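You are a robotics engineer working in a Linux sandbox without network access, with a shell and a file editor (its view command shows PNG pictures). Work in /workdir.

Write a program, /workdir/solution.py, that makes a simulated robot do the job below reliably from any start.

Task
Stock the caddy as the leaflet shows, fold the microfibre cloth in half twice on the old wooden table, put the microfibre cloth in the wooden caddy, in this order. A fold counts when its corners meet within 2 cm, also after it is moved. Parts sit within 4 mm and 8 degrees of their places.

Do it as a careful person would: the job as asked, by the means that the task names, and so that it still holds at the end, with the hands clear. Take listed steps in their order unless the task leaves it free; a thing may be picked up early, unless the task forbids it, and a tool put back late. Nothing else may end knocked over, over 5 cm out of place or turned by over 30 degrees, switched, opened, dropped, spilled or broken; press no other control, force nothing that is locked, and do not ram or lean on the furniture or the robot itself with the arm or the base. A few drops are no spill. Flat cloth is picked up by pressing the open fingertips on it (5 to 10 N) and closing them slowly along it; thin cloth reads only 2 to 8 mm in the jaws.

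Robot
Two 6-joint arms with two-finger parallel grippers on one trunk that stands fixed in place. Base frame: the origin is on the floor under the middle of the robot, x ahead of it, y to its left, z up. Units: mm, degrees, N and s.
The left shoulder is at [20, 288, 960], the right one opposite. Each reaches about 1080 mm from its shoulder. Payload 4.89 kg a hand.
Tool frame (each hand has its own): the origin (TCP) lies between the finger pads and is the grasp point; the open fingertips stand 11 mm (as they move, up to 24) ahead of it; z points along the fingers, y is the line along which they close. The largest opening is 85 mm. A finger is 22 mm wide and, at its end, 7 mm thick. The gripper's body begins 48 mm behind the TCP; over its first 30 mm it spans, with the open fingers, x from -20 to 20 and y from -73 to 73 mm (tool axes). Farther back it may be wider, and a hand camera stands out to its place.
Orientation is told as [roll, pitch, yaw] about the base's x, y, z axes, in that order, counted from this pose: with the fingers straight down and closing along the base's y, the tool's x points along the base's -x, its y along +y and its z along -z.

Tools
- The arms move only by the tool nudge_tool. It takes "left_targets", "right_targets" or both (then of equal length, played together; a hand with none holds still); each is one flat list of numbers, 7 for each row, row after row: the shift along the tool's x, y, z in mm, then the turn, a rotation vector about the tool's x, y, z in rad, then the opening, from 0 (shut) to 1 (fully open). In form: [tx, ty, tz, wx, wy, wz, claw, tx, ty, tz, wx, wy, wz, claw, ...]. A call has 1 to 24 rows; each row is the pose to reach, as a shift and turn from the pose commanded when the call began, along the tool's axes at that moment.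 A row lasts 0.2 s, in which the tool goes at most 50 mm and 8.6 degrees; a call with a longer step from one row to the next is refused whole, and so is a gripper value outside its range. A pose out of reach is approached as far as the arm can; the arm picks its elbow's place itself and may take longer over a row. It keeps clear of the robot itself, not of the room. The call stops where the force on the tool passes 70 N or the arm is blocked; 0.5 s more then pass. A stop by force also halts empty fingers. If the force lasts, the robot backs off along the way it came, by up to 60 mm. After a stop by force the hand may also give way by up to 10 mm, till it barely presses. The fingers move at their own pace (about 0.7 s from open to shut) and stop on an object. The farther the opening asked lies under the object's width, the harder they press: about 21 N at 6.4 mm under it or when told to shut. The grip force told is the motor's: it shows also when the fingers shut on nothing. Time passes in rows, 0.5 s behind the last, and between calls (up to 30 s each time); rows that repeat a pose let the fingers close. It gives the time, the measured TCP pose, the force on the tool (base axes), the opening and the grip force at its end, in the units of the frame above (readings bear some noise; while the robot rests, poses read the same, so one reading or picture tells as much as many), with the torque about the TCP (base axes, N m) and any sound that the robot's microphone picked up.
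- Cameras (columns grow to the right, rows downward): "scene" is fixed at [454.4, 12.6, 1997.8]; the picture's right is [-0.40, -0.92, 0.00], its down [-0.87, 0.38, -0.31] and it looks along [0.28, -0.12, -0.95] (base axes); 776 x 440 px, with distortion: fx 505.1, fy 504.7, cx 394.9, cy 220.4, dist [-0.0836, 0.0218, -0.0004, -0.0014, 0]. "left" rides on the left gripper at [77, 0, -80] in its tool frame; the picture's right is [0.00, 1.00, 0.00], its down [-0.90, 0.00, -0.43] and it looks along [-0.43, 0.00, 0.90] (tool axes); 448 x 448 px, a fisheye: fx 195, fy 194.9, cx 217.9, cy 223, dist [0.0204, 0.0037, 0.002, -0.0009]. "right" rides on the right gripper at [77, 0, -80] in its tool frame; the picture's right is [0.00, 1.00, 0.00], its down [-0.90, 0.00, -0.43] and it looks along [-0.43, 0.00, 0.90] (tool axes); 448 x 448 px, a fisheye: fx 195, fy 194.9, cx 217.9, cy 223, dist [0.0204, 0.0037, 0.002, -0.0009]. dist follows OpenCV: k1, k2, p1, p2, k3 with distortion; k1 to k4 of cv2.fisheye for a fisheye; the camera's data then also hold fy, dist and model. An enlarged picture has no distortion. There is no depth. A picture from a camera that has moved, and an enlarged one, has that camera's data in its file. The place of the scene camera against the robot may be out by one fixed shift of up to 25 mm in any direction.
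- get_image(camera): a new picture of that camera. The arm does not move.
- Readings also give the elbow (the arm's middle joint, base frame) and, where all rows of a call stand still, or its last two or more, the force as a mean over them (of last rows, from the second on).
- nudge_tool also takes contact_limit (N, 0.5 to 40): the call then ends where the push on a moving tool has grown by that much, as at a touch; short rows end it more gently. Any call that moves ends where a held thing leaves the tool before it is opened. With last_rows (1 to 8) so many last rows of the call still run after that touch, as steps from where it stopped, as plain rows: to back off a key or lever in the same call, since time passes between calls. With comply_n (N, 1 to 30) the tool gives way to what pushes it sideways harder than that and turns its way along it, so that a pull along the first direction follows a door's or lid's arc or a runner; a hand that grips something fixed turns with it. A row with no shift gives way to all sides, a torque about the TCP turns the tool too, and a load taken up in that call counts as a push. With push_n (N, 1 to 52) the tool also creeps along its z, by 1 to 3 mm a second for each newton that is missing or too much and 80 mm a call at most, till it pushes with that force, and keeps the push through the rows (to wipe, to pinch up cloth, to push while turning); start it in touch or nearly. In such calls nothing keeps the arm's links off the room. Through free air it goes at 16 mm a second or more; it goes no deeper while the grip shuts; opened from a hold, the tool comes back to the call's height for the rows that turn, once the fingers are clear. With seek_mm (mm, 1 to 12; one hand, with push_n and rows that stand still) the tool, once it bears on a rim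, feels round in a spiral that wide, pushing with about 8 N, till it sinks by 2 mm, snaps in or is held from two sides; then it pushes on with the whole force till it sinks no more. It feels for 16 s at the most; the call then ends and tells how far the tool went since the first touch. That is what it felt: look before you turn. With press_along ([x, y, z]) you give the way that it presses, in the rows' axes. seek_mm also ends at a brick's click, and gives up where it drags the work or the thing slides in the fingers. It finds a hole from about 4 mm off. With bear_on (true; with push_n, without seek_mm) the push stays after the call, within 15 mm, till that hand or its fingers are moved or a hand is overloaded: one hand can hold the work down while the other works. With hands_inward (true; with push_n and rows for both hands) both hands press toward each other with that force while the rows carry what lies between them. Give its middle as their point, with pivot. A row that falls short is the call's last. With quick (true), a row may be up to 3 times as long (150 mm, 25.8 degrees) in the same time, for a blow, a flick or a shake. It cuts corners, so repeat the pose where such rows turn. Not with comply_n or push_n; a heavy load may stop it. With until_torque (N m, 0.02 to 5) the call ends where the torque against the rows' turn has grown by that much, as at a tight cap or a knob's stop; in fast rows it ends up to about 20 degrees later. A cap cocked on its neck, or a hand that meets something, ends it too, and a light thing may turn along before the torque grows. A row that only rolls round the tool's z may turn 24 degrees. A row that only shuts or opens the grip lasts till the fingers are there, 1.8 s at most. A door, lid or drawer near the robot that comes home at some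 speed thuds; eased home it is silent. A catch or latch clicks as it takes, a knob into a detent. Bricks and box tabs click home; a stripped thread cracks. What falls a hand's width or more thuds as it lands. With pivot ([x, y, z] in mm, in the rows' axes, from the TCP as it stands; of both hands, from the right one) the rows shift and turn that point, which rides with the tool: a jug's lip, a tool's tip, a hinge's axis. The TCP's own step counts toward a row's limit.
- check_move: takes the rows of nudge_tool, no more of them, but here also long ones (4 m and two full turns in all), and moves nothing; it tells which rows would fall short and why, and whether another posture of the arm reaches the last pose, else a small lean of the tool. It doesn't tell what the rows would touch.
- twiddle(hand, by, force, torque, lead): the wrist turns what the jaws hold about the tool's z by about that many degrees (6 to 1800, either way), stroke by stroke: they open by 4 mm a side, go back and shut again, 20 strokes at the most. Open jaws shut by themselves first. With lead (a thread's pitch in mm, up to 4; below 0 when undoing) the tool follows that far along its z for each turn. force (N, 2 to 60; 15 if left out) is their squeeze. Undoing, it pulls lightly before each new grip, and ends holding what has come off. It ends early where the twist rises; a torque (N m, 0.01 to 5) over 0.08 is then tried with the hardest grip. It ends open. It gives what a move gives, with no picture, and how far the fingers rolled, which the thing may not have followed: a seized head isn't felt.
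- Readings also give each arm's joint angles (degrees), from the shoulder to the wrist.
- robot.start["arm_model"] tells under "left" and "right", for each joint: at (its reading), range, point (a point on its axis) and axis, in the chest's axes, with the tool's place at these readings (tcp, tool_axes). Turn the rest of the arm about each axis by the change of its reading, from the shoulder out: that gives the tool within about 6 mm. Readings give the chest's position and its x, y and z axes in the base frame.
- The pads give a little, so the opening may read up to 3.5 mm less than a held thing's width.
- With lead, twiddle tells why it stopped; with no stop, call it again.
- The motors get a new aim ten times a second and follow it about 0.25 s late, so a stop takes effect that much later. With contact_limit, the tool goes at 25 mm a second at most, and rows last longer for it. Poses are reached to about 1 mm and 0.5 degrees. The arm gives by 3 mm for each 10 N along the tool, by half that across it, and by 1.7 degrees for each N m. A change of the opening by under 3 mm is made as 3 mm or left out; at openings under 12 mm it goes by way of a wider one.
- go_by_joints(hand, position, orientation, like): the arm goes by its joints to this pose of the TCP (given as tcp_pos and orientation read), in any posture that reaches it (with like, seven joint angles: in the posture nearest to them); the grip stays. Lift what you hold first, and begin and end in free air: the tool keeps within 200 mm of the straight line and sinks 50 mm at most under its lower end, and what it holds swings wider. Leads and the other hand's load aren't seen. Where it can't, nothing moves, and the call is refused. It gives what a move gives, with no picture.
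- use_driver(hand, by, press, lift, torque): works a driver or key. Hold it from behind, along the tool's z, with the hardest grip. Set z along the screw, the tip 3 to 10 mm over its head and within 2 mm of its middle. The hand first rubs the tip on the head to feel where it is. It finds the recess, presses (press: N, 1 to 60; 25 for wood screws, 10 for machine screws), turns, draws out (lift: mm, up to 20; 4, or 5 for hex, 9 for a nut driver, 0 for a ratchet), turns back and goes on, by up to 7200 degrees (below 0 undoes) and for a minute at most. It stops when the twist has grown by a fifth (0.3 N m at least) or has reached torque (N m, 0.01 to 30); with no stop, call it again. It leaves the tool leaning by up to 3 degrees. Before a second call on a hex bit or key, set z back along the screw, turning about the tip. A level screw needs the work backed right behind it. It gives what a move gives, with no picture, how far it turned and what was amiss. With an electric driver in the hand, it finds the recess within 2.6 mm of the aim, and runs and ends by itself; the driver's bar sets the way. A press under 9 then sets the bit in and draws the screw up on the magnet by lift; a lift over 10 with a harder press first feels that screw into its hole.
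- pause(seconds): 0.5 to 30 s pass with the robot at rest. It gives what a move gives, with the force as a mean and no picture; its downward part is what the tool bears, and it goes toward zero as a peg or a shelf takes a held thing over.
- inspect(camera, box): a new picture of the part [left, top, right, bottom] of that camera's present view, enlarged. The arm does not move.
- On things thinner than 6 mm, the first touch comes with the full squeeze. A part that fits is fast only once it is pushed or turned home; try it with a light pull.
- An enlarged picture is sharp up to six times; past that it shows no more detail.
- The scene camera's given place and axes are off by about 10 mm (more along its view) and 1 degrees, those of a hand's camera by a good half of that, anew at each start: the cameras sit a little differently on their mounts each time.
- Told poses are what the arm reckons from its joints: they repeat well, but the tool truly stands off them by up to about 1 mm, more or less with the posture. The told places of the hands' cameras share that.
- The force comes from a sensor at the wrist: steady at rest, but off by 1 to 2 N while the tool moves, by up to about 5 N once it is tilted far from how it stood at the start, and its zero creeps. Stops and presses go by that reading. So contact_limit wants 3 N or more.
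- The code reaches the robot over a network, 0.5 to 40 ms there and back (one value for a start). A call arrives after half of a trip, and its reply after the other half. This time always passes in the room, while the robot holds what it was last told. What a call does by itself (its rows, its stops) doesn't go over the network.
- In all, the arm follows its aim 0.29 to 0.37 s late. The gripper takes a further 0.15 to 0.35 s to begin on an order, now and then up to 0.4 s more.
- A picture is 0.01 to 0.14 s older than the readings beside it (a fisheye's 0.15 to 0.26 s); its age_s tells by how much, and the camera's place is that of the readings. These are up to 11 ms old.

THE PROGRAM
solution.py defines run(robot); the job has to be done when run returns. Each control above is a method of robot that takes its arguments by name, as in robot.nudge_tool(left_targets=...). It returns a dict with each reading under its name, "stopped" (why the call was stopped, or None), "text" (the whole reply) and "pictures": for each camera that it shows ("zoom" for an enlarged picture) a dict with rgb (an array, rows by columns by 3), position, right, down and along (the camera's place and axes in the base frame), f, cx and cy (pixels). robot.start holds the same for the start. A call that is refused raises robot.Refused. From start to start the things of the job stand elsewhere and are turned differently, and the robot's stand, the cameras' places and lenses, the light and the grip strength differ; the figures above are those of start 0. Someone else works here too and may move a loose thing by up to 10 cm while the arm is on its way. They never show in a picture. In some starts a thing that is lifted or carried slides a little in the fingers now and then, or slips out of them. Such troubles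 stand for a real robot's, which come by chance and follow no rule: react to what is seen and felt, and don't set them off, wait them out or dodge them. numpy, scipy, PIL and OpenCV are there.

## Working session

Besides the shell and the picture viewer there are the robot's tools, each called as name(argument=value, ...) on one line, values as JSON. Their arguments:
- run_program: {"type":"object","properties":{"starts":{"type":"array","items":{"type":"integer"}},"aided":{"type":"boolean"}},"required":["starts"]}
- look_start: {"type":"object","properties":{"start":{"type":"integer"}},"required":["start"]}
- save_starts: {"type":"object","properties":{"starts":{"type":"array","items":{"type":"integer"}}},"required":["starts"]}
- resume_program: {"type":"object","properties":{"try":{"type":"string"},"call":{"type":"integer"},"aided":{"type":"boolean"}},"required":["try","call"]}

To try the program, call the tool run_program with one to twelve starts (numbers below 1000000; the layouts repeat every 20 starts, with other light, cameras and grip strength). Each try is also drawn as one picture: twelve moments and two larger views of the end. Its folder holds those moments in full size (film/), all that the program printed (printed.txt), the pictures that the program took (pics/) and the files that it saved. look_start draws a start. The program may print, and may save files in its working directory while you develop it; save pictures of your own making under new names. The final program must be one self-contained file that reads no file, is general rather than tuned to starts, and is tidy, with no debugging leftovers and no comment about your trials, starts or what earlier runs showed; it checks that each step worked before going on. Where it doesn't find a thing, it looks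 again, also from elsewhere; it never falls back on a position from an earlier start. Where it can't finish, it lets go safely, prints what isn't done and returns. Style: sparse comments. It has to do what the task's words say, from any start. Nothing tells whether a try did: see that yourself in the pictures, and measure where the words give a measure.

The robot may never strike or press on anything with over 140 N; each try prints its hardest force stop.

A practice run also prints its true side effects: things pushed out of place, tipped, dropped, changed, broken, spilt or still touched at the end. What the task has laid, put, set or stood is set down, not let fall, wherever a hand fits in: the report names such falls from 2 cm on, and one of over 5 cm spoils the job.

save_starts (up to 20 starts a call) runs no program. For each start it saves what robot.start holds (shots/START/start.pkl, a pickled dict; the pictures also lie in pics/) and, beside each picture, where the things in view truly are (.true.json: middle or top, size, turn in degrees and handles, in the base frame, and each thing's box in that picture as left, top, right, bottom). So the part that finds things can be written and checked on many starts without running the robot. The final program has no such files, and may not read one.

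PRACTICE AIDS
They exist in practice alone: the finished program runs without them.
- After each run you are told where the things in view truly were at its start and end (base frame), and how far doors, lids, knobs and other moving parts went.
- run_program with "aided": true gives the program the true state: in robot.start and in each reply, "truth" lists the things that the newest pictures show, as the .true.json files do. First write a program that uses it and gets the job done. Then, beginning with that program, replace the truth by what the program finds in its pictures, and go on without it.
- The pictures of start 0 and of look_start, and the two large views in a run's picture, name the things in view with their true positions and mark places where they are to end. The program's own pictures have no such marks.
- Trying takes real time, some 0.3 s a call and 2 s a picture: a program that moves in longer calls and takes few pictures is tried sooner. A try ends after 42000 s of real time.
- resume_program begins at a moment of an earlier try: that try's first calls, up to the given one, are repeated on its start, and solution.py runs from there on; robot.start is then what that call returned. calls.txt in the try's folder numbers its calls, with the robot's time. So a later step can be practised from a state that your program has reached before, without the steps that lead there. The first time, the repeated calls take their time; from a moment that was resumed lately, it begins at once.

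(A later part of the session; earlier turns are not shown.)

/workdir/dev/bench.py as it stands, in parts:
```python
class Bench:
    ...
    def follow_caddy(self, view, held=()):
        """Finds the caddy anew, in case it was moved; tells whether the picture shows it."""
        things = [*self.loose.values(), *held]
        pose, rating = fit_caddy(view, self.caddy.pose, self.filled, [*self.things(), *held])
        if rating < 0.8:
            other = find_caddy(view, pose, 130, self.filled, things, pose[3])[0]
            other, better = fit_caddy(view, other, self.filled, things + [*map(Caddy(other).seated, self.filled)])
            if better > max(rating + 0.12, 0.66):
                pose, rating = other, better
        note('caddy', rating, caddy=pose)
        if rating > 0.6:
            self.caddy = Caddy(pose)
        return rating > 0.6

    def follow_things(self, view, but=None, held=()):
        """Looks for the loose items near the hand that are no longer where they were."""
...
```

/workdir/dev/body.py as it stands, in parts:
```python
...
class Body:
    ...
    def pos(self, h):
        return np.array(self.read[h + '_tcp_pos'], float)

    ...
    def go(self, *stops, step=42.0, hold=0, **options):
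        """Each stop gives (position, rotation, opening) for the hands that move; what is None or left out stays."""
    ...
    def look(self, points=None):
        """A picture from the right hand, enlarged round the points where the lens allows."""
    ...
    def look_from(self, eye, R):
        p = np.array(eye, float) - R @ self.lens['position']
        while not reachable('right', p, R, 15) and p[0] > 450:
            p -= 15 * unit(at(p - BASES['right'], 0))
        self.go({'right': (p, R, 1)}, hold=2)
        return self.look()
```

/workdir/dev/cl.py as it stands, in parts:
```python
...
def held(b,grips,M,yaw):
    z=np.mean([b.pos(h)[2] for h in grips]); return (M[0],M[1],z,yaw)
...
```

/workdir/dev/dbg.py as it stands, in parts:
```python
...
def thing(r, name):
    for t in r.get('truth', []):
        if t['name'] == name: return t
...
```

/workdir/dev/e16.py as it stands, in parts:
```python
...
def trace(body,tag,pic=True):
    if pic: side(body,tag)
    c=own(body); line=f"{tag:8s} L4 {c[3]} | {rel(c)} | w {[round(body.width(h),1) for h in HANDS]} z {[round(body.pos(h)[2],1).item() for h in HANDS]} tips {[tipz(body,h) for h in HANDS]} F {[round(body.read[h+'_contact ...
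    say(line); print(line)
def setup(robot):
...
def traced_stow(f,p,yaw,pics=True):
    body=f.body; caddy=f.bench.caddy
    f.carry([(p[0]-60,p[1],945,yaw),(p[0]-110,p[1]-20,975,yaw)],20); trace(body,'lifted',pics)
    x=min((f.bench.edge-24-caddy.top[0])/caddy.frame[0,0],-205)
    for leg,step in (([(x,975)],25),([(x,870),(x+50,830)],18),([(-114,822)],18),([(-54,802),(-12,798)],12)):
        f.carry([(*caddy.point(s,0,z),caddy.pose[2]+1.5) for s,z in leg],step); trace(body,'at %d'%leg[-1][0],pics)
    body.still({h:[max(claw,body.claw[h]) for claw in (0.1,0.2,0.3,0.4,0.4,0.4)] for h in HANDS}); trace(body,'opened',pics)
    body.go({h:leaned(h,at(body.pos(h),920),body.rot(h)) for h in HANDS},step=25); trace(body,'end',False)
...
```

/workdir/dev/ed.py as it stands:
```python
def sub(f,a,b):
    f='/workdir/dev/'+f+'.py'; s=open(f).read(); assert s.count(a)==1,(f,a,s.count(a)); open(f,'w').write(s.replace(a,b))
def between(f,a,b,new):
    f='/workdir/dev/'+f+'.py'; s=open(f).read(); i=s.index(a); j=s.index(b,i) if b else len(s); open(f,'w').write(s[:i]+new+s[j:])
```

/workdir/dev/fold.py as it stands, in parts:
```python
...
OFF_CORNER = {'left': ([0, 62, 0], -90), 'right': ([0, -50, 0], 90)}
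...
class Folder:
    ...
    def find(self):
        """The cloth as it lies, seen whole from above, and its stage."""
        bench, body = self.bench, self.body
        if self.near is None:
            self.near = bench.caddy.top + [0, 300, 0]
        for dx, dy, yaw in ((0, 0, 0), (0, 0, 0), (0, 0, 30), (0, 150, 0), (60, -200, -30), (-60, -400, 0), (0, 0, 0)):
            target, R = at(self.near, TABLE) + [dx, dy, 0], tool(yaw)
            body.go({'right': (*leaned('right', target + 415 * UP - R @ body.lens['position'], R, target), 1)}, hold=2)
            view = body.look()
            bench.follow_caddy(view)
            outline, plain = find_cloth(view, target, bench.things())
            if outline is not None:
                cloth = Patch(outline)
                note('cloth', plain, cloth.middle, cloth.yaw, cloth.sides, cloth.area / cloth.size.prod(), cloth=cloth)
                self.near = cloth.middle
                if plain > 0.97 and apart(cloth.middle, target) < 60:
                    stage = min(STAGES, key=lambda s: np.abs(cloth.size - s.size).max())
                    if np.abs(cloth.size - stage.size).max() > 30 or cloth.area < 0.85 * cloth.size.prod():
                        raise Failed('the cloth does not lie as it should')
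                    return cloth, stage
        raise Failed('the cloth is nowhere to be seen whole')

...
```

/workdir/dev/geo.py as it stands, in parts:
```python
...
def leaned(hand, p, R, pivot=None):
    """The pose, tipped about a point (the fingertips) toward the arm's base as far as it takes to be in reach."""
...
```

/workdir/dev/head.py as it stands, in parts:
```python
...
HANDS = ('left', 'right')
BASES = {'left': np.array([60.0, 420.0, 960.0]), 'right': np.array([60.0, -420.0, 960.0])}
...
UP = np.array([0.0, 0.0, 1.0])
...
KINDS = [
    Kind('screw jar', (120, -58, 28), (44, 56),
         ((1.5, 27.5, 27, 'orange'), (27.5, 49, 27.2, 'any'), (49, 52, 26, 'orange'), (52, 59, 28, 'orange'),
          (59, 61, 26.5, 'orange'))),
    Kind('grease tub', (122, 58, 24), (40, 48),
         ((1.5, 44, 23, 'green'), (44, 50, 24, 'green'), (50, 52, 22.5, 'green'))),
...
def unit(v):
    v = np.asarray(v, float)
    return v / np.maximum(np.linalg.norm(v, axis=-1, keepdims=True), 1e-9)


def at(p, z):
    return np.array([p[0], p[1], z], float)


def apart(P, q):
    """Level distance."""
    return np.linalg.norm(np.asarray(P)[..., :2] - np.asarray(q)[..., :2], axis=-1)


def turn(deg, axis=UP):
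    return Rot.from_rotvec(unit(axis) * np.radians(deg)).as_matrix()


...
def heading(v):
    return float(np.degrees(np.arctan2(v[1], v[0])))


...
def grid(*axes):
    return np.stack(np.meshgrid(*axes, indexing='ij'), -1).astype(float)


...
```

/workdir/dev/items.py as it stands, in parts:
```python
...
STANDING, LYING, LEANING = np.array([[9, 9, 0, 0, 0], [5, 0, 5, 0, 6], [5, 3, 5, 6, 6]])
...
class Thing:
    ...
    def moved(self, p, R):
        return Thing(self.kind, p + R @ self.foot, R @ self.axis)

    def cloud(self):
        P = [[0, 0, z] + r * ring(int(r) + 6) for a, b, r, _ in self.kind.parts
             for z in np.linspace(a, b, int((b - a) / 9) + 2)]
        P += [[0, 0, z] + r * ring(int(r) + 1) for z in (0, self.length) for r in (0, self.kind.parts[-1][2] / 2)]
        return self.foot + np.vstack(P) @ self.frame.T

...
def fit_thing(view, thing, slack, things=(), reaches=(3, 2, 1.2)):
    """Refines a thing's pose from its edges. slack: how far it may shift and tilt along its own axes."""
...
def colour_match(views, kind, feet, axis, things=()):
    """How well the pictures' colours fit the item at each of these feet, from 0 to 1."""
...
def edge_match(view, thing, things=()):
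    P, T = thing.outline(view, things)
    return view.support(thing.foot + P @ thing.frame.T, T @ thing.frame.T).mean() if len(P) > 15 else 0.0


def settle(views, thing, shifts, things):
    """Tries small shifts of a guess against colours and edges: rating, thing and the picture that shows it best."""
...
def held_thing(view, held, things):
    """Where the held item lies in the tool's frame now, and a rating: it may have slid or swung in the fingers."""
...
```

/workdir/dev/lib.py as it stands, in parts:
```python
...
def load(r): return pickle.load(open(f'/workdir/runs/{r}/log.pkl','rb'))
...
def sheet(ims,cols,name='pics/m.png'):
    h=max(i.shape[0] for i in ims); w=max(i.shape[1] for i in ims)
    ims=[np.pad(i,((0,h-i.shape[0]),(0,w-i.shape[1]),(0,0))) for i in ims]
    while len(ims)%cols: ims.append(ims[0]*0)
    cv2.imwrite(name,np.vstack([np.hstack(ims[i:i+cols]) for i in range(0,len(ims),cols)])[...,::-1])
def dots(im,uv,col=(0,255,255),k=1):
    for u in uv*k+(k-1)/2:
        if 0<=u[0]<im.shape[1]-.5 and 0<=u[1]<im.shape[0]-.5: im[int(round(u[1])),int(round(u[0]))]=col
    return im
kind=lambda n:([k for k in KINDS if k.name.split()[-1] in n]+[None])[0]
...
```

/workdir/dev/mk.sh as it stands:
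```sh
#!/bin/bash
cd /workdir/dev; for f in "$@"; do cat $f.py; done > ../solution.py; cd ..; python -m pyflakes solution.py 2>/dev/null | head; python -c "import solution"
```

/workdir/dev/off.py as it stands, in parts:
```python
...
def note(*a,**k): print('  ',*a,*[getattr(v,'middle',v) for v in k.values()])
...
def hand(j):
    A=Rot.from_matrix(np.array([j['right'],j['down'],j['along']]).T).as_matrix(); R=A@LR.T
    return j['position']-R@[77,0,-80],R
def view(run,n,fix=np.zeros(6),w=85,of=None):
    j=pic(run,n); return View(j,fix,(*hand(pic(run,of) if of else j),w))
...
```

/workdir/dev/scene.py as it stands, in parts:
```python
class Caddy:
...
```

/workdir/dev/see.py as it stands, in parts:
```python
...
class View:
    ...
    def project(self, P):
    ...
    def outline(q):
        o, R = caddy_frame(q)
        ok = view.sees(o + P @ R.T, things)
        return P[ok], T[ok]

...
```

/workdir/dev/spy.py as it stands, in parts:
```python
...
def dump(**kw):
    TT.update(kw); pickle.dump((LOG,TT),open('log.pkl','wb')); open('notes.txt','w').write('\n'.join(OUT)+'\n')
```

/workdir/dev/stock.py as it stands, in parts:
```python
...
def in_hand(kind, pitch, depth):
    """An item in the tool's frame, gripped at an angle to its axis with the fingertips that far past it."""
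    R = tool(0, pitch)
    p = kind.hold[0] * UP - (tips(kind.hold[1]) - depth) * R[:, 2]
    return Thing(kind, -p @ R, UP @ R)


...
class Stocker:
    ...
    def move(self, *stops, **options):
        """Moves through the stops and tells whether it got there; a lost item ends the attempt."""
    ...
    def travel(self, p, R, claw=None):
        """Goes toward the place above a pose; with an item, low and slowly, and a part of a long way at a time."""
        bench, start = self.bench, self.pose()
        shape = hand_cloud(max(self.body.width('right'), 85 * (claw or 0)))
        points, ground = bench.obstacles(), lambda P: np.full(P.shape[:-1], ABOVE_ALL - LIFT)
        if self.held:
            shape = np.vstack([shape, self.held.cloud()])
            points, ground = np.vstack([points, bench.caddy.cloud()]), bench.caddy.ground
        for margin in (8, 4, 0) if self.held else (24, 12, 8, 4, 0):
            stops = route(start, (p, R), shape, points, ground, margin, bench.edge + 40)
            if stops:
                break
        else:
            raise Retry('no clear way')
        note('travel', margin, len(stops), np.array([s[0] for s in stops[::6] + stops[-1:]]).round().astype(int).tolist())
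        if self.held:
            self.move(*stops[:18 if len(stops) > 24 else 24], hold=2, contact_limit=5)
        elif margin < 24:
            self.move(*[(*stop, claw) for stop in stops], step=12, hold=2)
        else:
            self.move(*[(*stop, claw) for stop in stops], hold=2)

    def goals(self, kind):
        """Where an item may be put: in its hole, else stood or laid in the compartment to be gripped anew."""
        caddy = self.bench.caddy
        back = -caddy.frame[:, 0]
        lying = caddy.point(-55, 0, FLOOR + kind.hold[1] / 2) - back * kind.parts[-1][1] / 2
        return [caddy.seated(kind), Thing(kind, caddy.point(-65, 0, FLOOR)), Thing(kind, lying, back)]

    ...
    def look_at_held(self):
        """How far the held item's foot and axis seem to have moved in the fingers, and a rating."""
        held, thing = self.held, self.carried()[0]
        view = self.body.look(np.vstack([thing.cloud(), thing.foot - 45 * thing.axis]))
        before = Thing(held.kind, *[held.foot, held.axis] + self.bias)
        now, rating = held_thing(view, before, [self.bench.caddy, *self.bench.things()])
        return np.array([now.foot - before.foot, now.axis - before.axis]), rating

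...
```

View /workdir/pics/m.png

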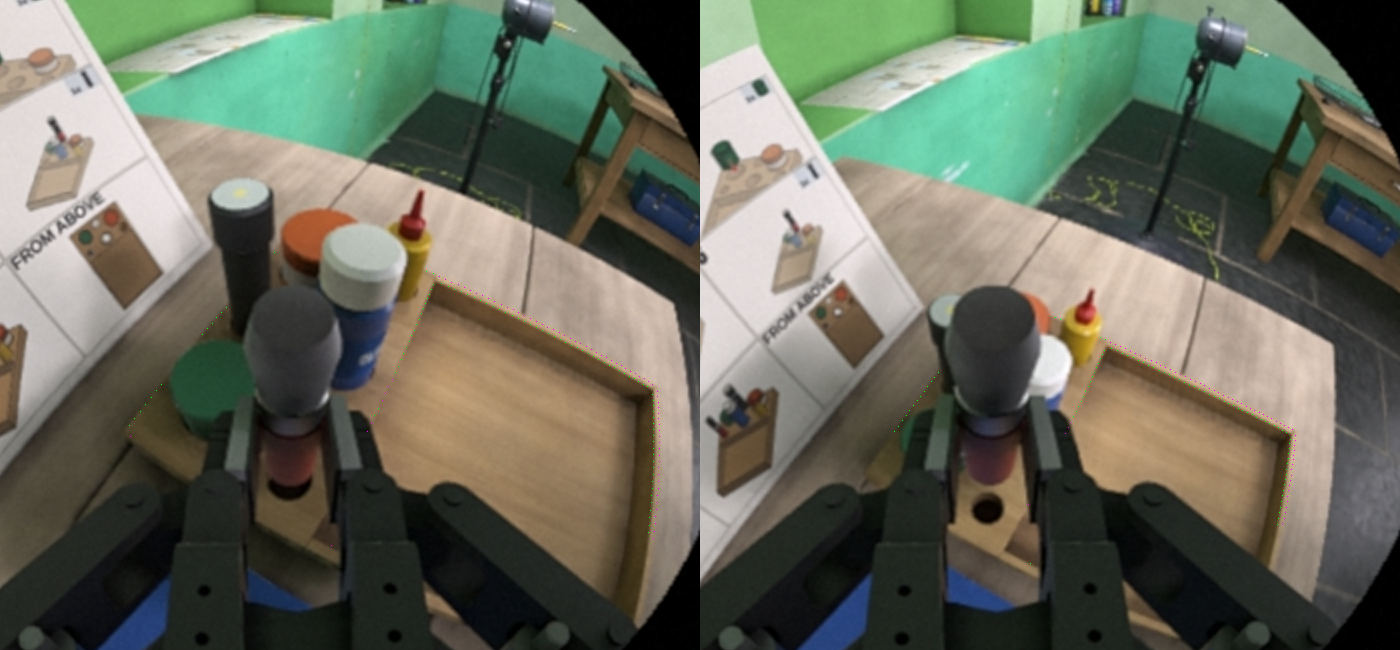

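```bash
cd /workdir && cat > /tmp/c.py <<'E'
exec(open('/workdir/dev/off.py').read())
F=pickle.load(open('/tmp/F.pkl','rb')); brush=KINDS[5]; ims=[]
for run,pose,ns in (('040_start374',[736,-175,0,780],((143,143),(144,143),(151,151),(152,151))),('040_start366',[726,-179,0,780],((166,166),(167,166),(169,169),(170,169)))):
    c=Caddy(pose); fix=F[run][0]
    for n,of in ns:
        v=view(run,n,fix,22,of); held=in_hand(brush,0,10); t=time.time()
        now,r=held_thing(v,held,[c,*map(c.seated,KINDS[:5])]); W=now.moved(*v.hand[:2])
        print(run,n,round(r,2),now.foot-held.foot,np.degrees(np.arctan2(now.axis[0],-now.axis[2])).round(),W.foot,round(time.time()-t,1))
        P,T=W.outline(v); im=v.rgb.copy(); dots(im,v.project(W.foot+P@W.frame.T),(0,255,0)); ims.append(cv2.resize(im,(400,400)))
sheet(ims,4,'/workdir/pics/m.png')
E
python /tmp/c.py; cat dev/e14.py
```

```text
040_start374 143 0.3 [-2.41  0.38 32.88] 10.0 [ 794.87 -103.9   768.35] 1.0
040_start374 144 0.27 [-43.53   0.36   5.51] 40.0 [ 827.86 -128.3   795.83] 0.9
040_start374 151 0.38 [ 0.66 -0.73 54.01] 0.0 [805.54 -97.24 768.52] 1.1
040_start374 152 0.32 [ 0.98  0.51 53.5 ] 0.0 [806.05 -96.07 769.05] 1.1
040_start366 166 0.4 [ 0.31 -1.22 34.09] 0.0 [ 782.42 -116.03  767.92] 1.2
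040_start366 167 0.22 [-10.42  -1.27  34.09] 10.0 [ 790.91 -122.59  767.91] 1.2
040_start366 169 0.42 [ 0.91 -1.71 32.78] -0.0 [ 785.86 -112.46  769.48] 1.1
040_start366 170 0.43 [ 0.96 -1.29 33.11] -0.0 [ 786.07 -112.09  769.14] 0.9
LAY=[(730,-178),(698,-45),(631,-246),(668,-184),(690,-135),(678,-143),(722,-184),(748,-131),(687,-43),(632,-157),(647,-142),(634,-137),(648,-145),(654,-130),(731,-183),(641,-94),(661,-150),(696,-102),(766,-142),(762,-96)]
def spoil(s,mode):
    body,bench=s.body,s.bench; c=bench.caddy; kind=s.held.kind; t=s.carried()[0]
    foot={'A':c.point(-40,0,FLOOR+16),'B':at(t.foot,TABLE+16),'C':c.point(100,10,RIM+22),'D':c.point(-50,-100,RIM+8)}[mode]
    p,R=s.pose(); q=p+foot-t.foot
    if mode!='B':
        s.move((at(p,p[2]+135),),step=15); s.move((at(q,p[2]+135),),step=15)
        if mode=='C':
            foot=max((c.point(x,y,RIM+22) for x in range(55,155,5) for y in range(-90,95,5)),key=lambda f:min([99]+[apart(o.foot,f)-o.radius for o in bench.things()])-0.2*apart(f,c.point(100,0,0)))
            q=p+foot-t.foot; s.move((at(q,p[2]+135),))
    s.move((q,),step=12,contact_limit=5)
    if mode in 'AB':
        f=s.carried()[0].foot; p,R=s.pose()
        ang=56 if kind.hold[1]>40 else 28; pts=np.vstack([bench.obstacles(),c.cloud()]); it=s.carried()[0]
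        def good(S,d):
            q=f+S@(p-f); lie=Thing(kind,at(f,f[2]+5),d)
            return min(clearance(q,S@R,kind.hold[1]+12,pts),cdist(lie.cloud(),bench.obstacles()).min(),25)-50*(not reachable('right',q,S@R))-10*abs((S@R)[2,1])+3*d[1]
        S=max(((turn(ang,np.cross(UP,d)),d) for d in ring(16)),key=lambda a:good(*a))[0]
        s.move((f+S@(p-f),S@R),contact_limit=8)
    s.held=None; body.still({'right':[(kind.hold[1]+12)/85]*5}); body.go({'right':(body.pos('right')+60*UP,)}); body.robot.pause(seconds=2); body.look()
    tt=true_of(kind); say('SPOILED',mode,kind.name,tt['centre'],tt.get('tilt'))
    raise Retry('dropped')
def run(robot):
    robot=Spy(robot); bench=Bench(Body(robot)); s=Stocker(bench); res=[]
    try:
        bench.survey(); i=int(np.argmin([apart(l,bench.caddy.top) for l in LAY]))
        cases={KINDS[i%6].name:'A',KINDS[(i+3)%6].name:'B'}
        todo=dict(cases); pick=s.pick
        def spoilt_pick(kind):
            goal=pick(kind)
            if kind.name in todo: spoil(s,todo.pop(kind.name))
            return goal
        s.pick=spoilt_pick
        for kind in KINDS:
            try: s.stock(kind); r='ok'
            except Failed as e: r=str(e); say('FAILED',e); s.set_down()
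            if kind.name in cases or r!='ok': res.append(f'{kind.name} {cases.get(kind.name)} {r}')
    except Exception: say(traceback.format_exc()); print(traceback.format_exc()[-200:])
    print(res); dump(fix=bench.body.fix,pose=bench.caddy.pose)
```

View /workdir/pics/m.png

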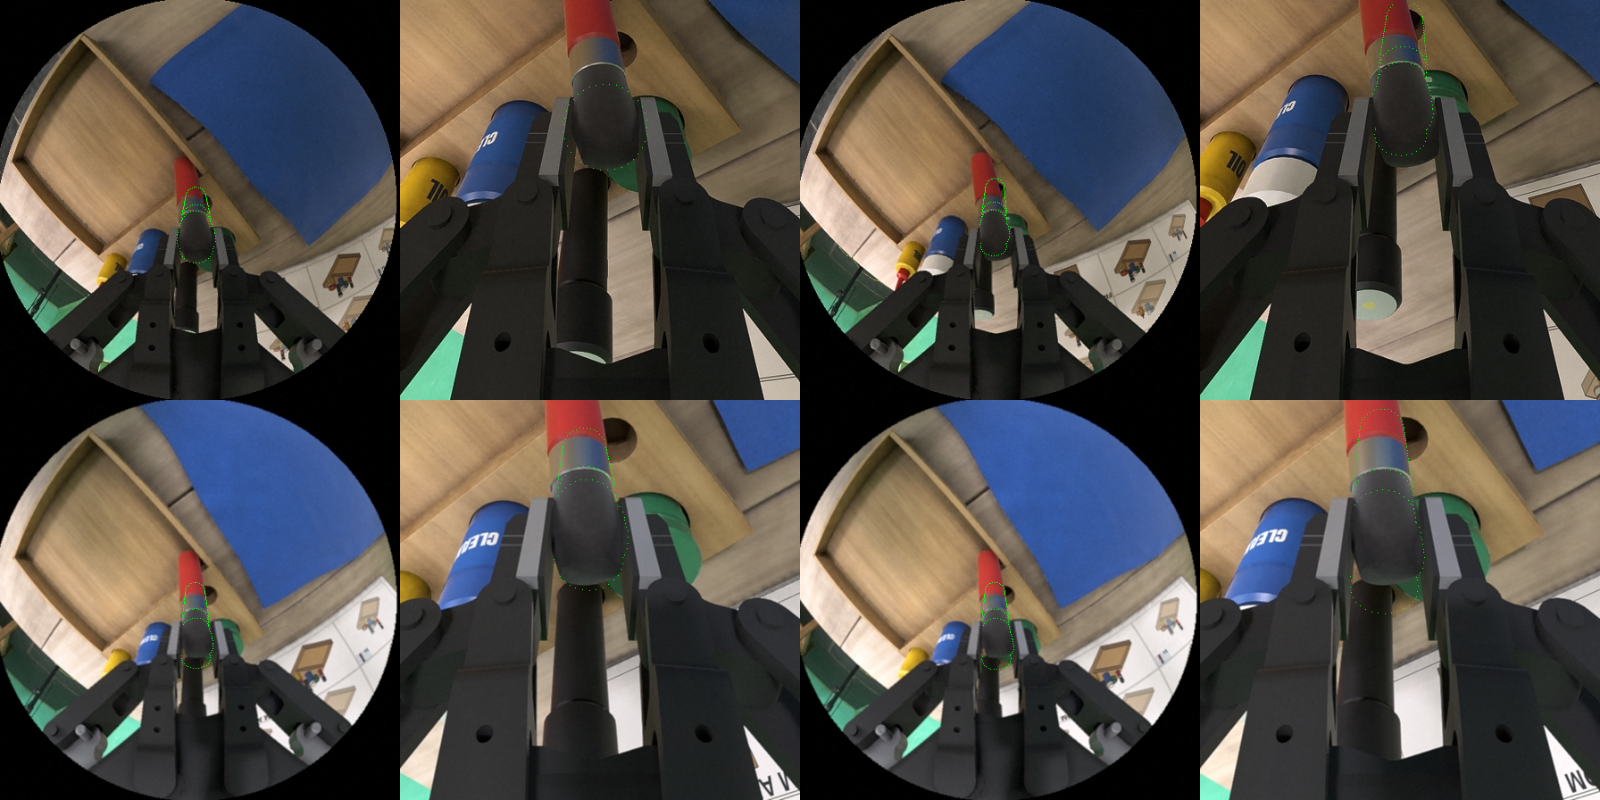

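```bash
cd /workdir && cat > /tmp/d.py <<'E'
exec(open('/workdir/dev/off.py').read())
F=pickle.load(open('/tmp/F.pkl','rb')); brush=KINDS[5]; ims=[]
for run,pose,ns in (('040_start374',[736,-175,0,780],((143,143),(144,143))),('040_start366',[726,-179,0,780],((166,166),(167,166)))):
    c=Caddy(pose); fix=F[run][0]; things=[c,*map(c.seated,KINDS[:5])]
    for n,of in ns:
        v=view(run,n,fix,22,of); held=in_hand(brush,0,10); p,R,_=v.hand; kind=brush
        grip=held.foot-held.axis*(held.foot[2]-14)/held.axis[2]; out=[]
        for swing in range(-70,-15,5):
            S=turn(-swing,[0,1,0]); thing=held.moved(grip-S@grip,S)
            slides=grid(np.arange(kind.hold[0]-held.length-8,7),np.arange(-12,13,3)).reshape(-1,2)@[thing.axis,np.cross([0,1,0],thing.axis)]@R.T
            r,t,_=settle([v],thing.moved(p,R),slides,things)
            t2=fit_thing(v,t,np.array([1,1,1,.6,.6]),things,(2,1.2)); t3=fit_thing(v,t,LEANING,things)
            rate=lambda t:edge_match(v,t,things)*np.sqrt(colour_match([v],kind,t.foot[None],t.axis,things)[0])
            out.append((rate(t3),-swing,round(r,2),round(rate(t2),2),t3))
        print(run,n,[(o[1],o[2].item(),o[3].item(),round(o[0],2).item()) for o in out]); W=max(out,key=lambda o:o[0])[-1]; now=W.moved(-p@R,R.T); print('   ',now.foot,now.axis,now.foot+now.axis*107,W.foot)
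        P,T=W.outline(v); im=v.rgb.copy(); dots(im,v.project(W.foot+P@W.frame.T),(0,255,0)); ims.append(cv2.resize(im,(400,400)))
sheet(ims,4,'/workdir/pics/m.png')
E
python /tmp/d.py
```

```text
040_start374 143 [(70, 0.3, 0.21, 0.27), (65, 0.29, 0.31, 0.3), (60, 0.3, 0.2, 0.21), (55, 0.3, 0.27, 0.26), (50, 0.32, 0.24, 0.25), (45, 0.36, 0.27, 0.33), (40, 0.37, 0.28, 0.31), (35, 0.35, 0.27, 0.3), (30, 0.35, 0.27, 0.28), (25, 0.38, 0.32, 0.29), (20, 0.41, 0.3, 0.34)]
    [ 24.6    2.49 123.74] [-0.34 -0.04 -0.94] [-11.58  -2.15  23.15] [774.42 -86.28 742.29]
040_start374 144 [(70, 0.33, 0.32, 0.37), (65, 0.33, 0.29, 0.32), (60, 0.33, 0.22, 0.27), (55, 0.34, 0.06, 0.08), (50, 0.32, 0.32, 0.31), (45, 0.34, 0.3, 0.3), (40, 0.32, 0.29, 0.34), (35, 0.33, 0.26, 0.28), (30, 0.33, 0.28, 0.34), (25, 0.34, 0.3, 0.35), (20, 0.36, 0.29, 0.35)]
    [96.03 -2.42 34.05] [-0.94  0.03 -0.34] [-4.66  1.32 -1.94] [714.84 -46.23 831.83]
040_start366 166 [(70, 0.4, 0.42, 0.43), (65, 0.4, 0.39, 0.45), (60, 0.38, 0.33, 0.4), (55, 0.37, 0.28, 0.4), (50, 0.36, 0.3, 0.37), (45, 0.37, 0.28, 0.35), (40, 0.36, 0.32, 0.41), (35, 0.36, 0.3, 0.32), (30, 0.45, 0.37, 0.43), (25, 0.44, 0.31, 0.39), (20, 0.46, 0.37, 0.36)]
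    [57.52 -1.54 30.25] [-0.92  0.02 -0.39] [-40.94   0.98 -11.57] [736.83 -81.59 836.73]
040_start366 167 [(70, 0.39, 0.33, 0.16), (65, 0.38, 0.35, 0.35), (60, 0.37, 0.31, 0.37), (55, 0.36, 0.28, 0.15), (50, 0.34, 0.27, 0.3), (45, 0.34, 0.29, 0.09), (40, 0.34, 0.26, 0.31), (35, 0.33, 0.25, 0.11), (30, 0.38, 0.24, 0.29), (25, 0.36, 0.31, 0.3), (20, 0.37, 0.22, 0.26)]
    [45.62 -3.01 38.46] [-0.86  0.04 -0.51] [-46.14   0.76 -16.43] [745.37 -89.98 828.5 ]
```

View /workdir/pics/m.png

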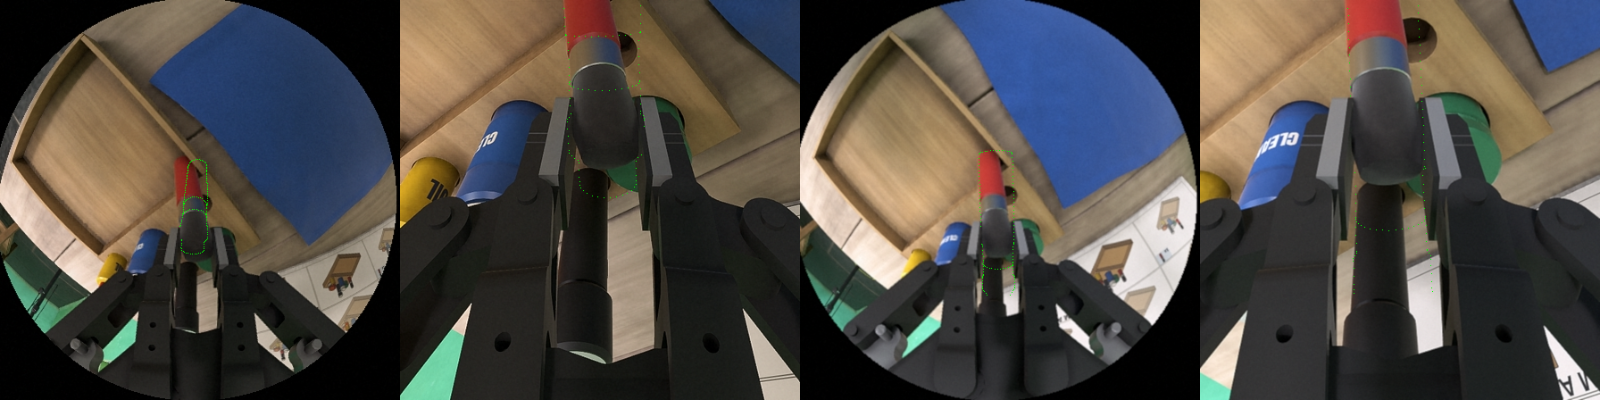

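```bash
cd /workdir && python - <<'E'
import cv2,numpy as np,glob,json
rows=[]
for s in (361,365,367,363):
    fs=sorted(glob.glob(f'runs/040_start{s}/pics/*_right.png'))[-7:]; row=[]
    for i,f in enumerate(fs[:6]):
        im=cv2.imread(f)
        im=im[120:300,130:310] if i==0 else im[160:320,150:310]
        im=cv2.resize(im,(290,290),interpolation=cv2.INTER_CUBIC); cv2.putText(im,f'{s} '+f.split('/')[-1][:3],(4,18),0,.6,(0,255,255),2); row.append(im)
    rows.append(np.hstack(row))
cv2.imwrite('pics/m.png',np.vstack(rows))
E
```

```text
(no output)
```

View /workdir/pics/m.png

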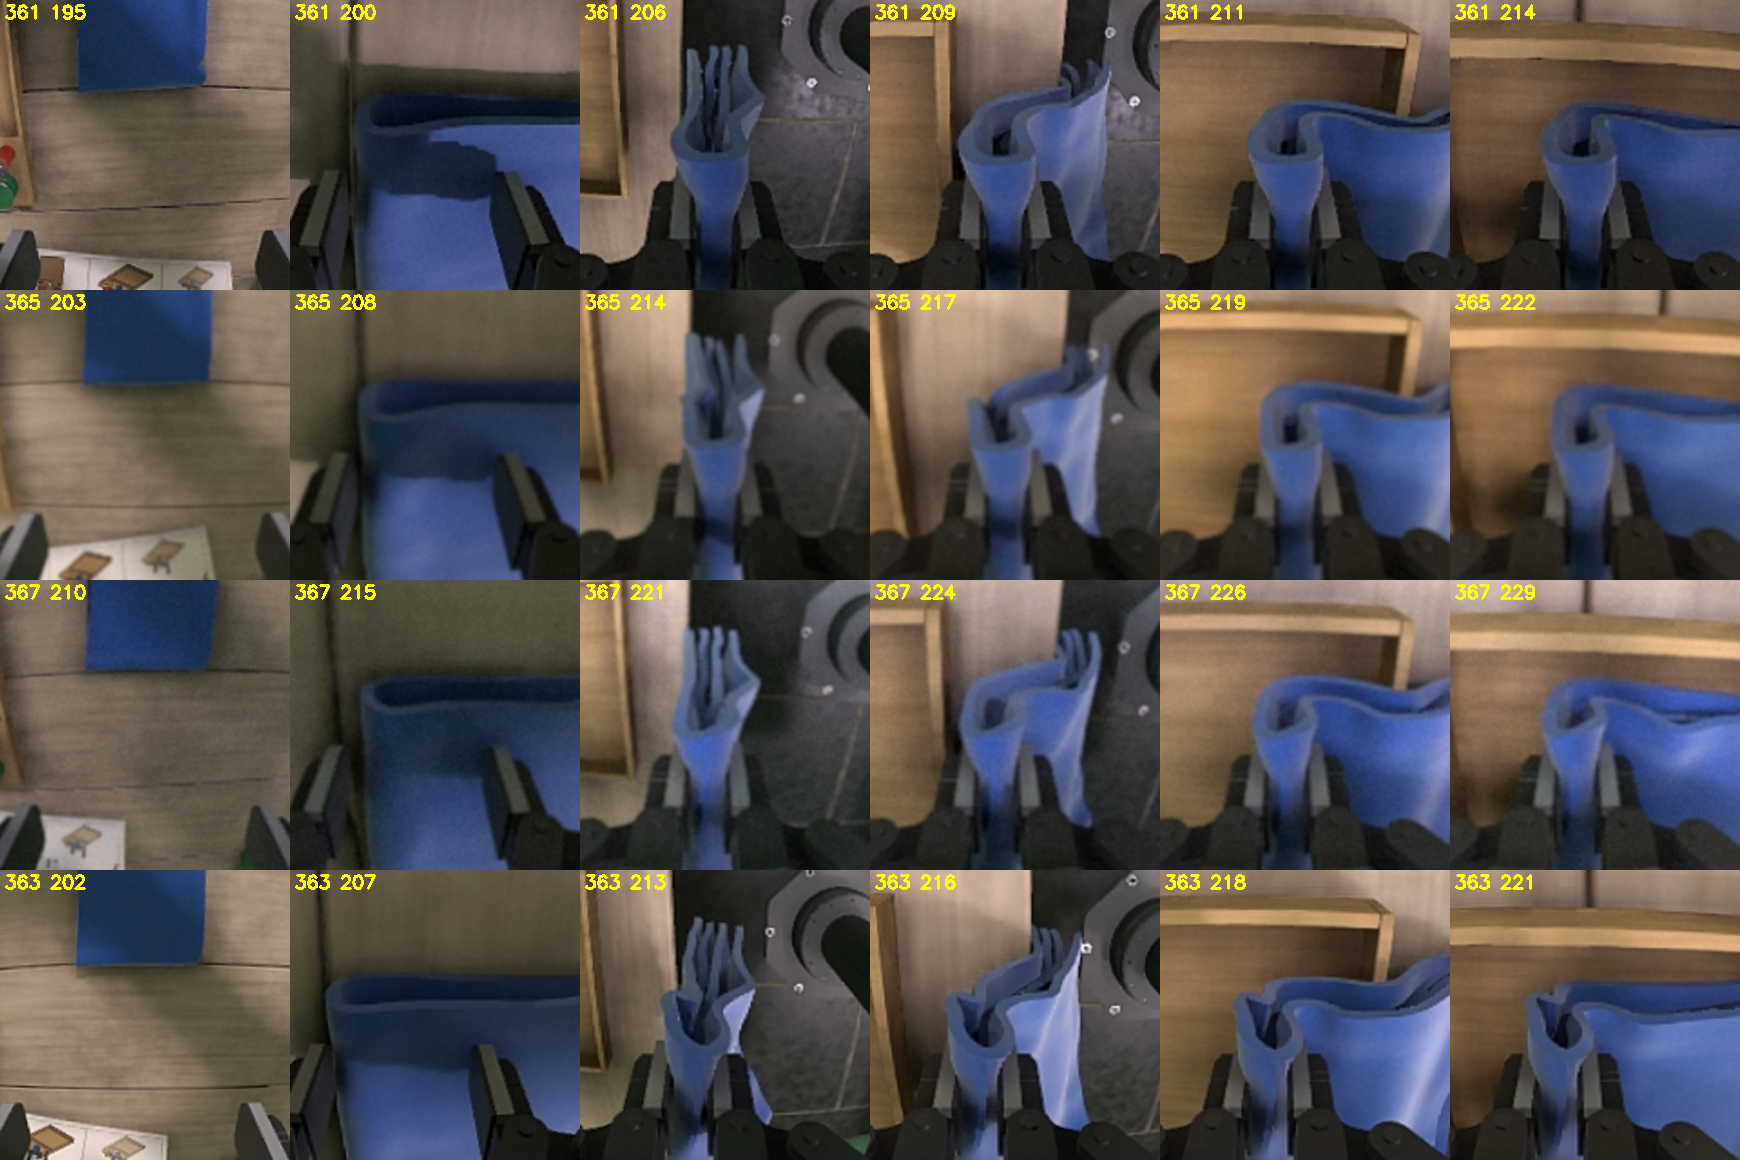

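```bash
cd /workdir && cp dev/stock.py dev/body.py dev/bench.py bak/ && python - <<'E'
exec(open('dev/ed.py').read())
# look before higher ground
sub('stock',"""            self.move(*stops[:18 if len(stops) > 24 else 24], hold=2, contact_limit=5)
""","""            self.move(*self.first_leg(stops), hold=2, contact_limit=5)
""")
sub('stock',"""    def goals(self, kind):""","""    def first_leg(self, stops):
        \"\"\"The stops up to the next look. An item that has slid down must be seen before it meets higher ground.\"\"\"
        ground = [self.bench.caddy.ground(self.held.moved(*stop).cloud()).max() for stop in stops]
        steps = [i for i in range(4, min(len(stops), 24)) if ground[i] > ground[i - 1]]
        return stops[:min(steps, default=18 if len(stops) > 24 else 24)]

    def goals(self, kind):""")
sub('stock',"thing.foot - 45 * thing.axis","thing.foot - 55 * thing.axis")
# caddy confirmed by agreement
sub('bench',"""        if rating < 0.8:
            other = find_caddy""","""        least = 0.6
        if rating < 0.8:
            other = find_caddy""")
sub('bench',"""                pose, rating = other, better
        note('caddy', rating, caddy=pose)
        if rating > 0.6:
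            self.caddy = Caddy(pose)
        return rating > 0.6""","""                pose, rating = other, better
            elif apart(other, pose) < 2 and apart(pose, self.caddy.pose) < 2:
                least = 0.45
        note('caddy', rating, caddy=pose)
        if rating > least:
            self.caddy = Caddy(pose)
        return rating > least""")
# way round the edge of reach
sub('body',"""        self.go({'right': (p, R, 1)}, hold=2)
        return self.look()""","""        return self.look_with(p, R)

    def look_with(self, p, R):
        \"\"\"A picture with the open hand at a pose; where the straight way falls short, it goes nearer the arm's base.\"\"\"
        for _ in range(2):
            if not self.go({'right': (p, R, 1)}, hold=2) or np.linalg.norm(p - self.pos('right')) < 30:
                break
            here = self.pos('right')
            self.go({'right': (here - 120 * unit(at(here - BASES['right'], 0)),)}, {'right': (None, R)})
        else:
            self.go({'right': (p, R, 1)}, hold=2)
        return self.look()""")
sub('fold',"""            body.go({'right': (*leaned('right', target + 415 * UP - R @ body.lens['position'], R, target), 1)}, hold=2)
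            view = body.look()
""","""            view = body.look_with(*leaned('right', target + 415 * UP - R @ body.lens['position'], R, target))
""")
E
for s in 361 365; do tail -28 runs/040_start$s/calls.txt | awk '{printf "%s:%s:%s ", $1,$2,substr($4,1,1)}'; echo; done
cat > dev/e19.py <<'E'
def run(robot):
    try:
        f,body,_,_=setup(robot); f.grips=OFF_CORNER; body.claw={h:0 for h in HANDS}
        a,b=body.pos('left'),body.pos('right'); p=b+(a-b)*50/112; yaw=heading(a-b)-90
        trace(body,'pinched'); traced_stow(f,p,yaw)
    except Exception: print(traceback.format_exc()[-600:])
    dump()
E
dev/mk.sh head geo see items scene body bench stock fold spy e16 e19; python -c "import solution"
```

```text
160:343.8:n 161:346.9:n 162:350.5:n 163:350.5:g 164:355.0:n 165:358.2:n 166:360.1:n 167:362.1:n 168:362.1:g 169:371.2:n 170:373.6:n 171:375.2:n 172:378.1:n 173:378.1:g 174:380.0:n 175:381.5:n 176:381.6:g 177:383.1:n 178:383.1:g 179:385.0:n 180:386.5:n 181:386.5:g 182:390.0:n 183:391.6:n 184:393.1:n 185:396.1:n 186:399.6:n 187:399.6:g 
168:394.0:n 169:397.1:n 170:400.6:n 171:400.7:g 172:405.5:n 173:408.9:n 174:410.8:n 175:412.9:n 176:412.9:g 177:418.9:n 178:421.4:n 179:422.9:n 180:426.2:n 181:426.3:g 182:429.6:n 183:431.1:n 184:431.1:g 185:433.1:n 186:433.1:g 187:435.1:n 188:436.6:n 189:436.6:g 190:439.6:n 191:441.3:n 192:442.8:n 193:446.1:n 194:449.6:n 195:449.7:g 
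```

```bash
cd /workdir && ls && ls dev bak && wc -l dev/{head,geo,see,items,scene,body,bench,stock,fold,main}.py
```

```text
bak
dev
pics
runs
shots
solution.py
start0
bak:
bench.py
body.py
fold.py
fold_028.py
fold_040.py
geo.py
head.py
items.py
main.py
scene.py
see.py
solution_026.py
solution_028.py
solution_040.py
stock.py

dev:
base.py
bench.py
body.py
cam.py
cl.py
dbg.py
e1.py
e10.py
e11.py
e12.py
e13.py
e14.py
e15.py
e16.py
e17.py
e18.py
e19.py
e2.py
e3.py
e4.py
e5.py
e6.py
e7.py
e8.py
e9.py
ed.py
final.py
fix.pkl
fold.py
geo.py
grid.py
head.py
items.py
j28.py
j29.py
j40.py
judge.py
lib.py
lint.py
logm.py
main.py
mk.sh
mont.py
off.py
opt.py
poses.pkl
poses2.pkl
rep.py
scene.py
see.py
sh.py
spy.py
stock.py
strips.pkl
t_fold.py
t_fold2.py
t_held.py
t_held2.py
t_leaf.py
t_lie.py
t_lie2.py
t_orig.py
t_pack.py
t_plan.py
t_plan2.py
t_pose.py
t_pose2.py
t_pose3.py
t_reg.py
t_see.py
t_side.py
t_stage.py
t_strip.py
v.sh
var.py
var0.py
   97 dev/head.py
  153 dev/geo.py
  242 dev/see.py
  214 dev/items.py
  113 dev/scene.py
  105 dev/body.py
  107 dev/bench.py
  302 dev/stock.py
  221 dev/fold.py
   21 dev/main.py
 1575 total
```

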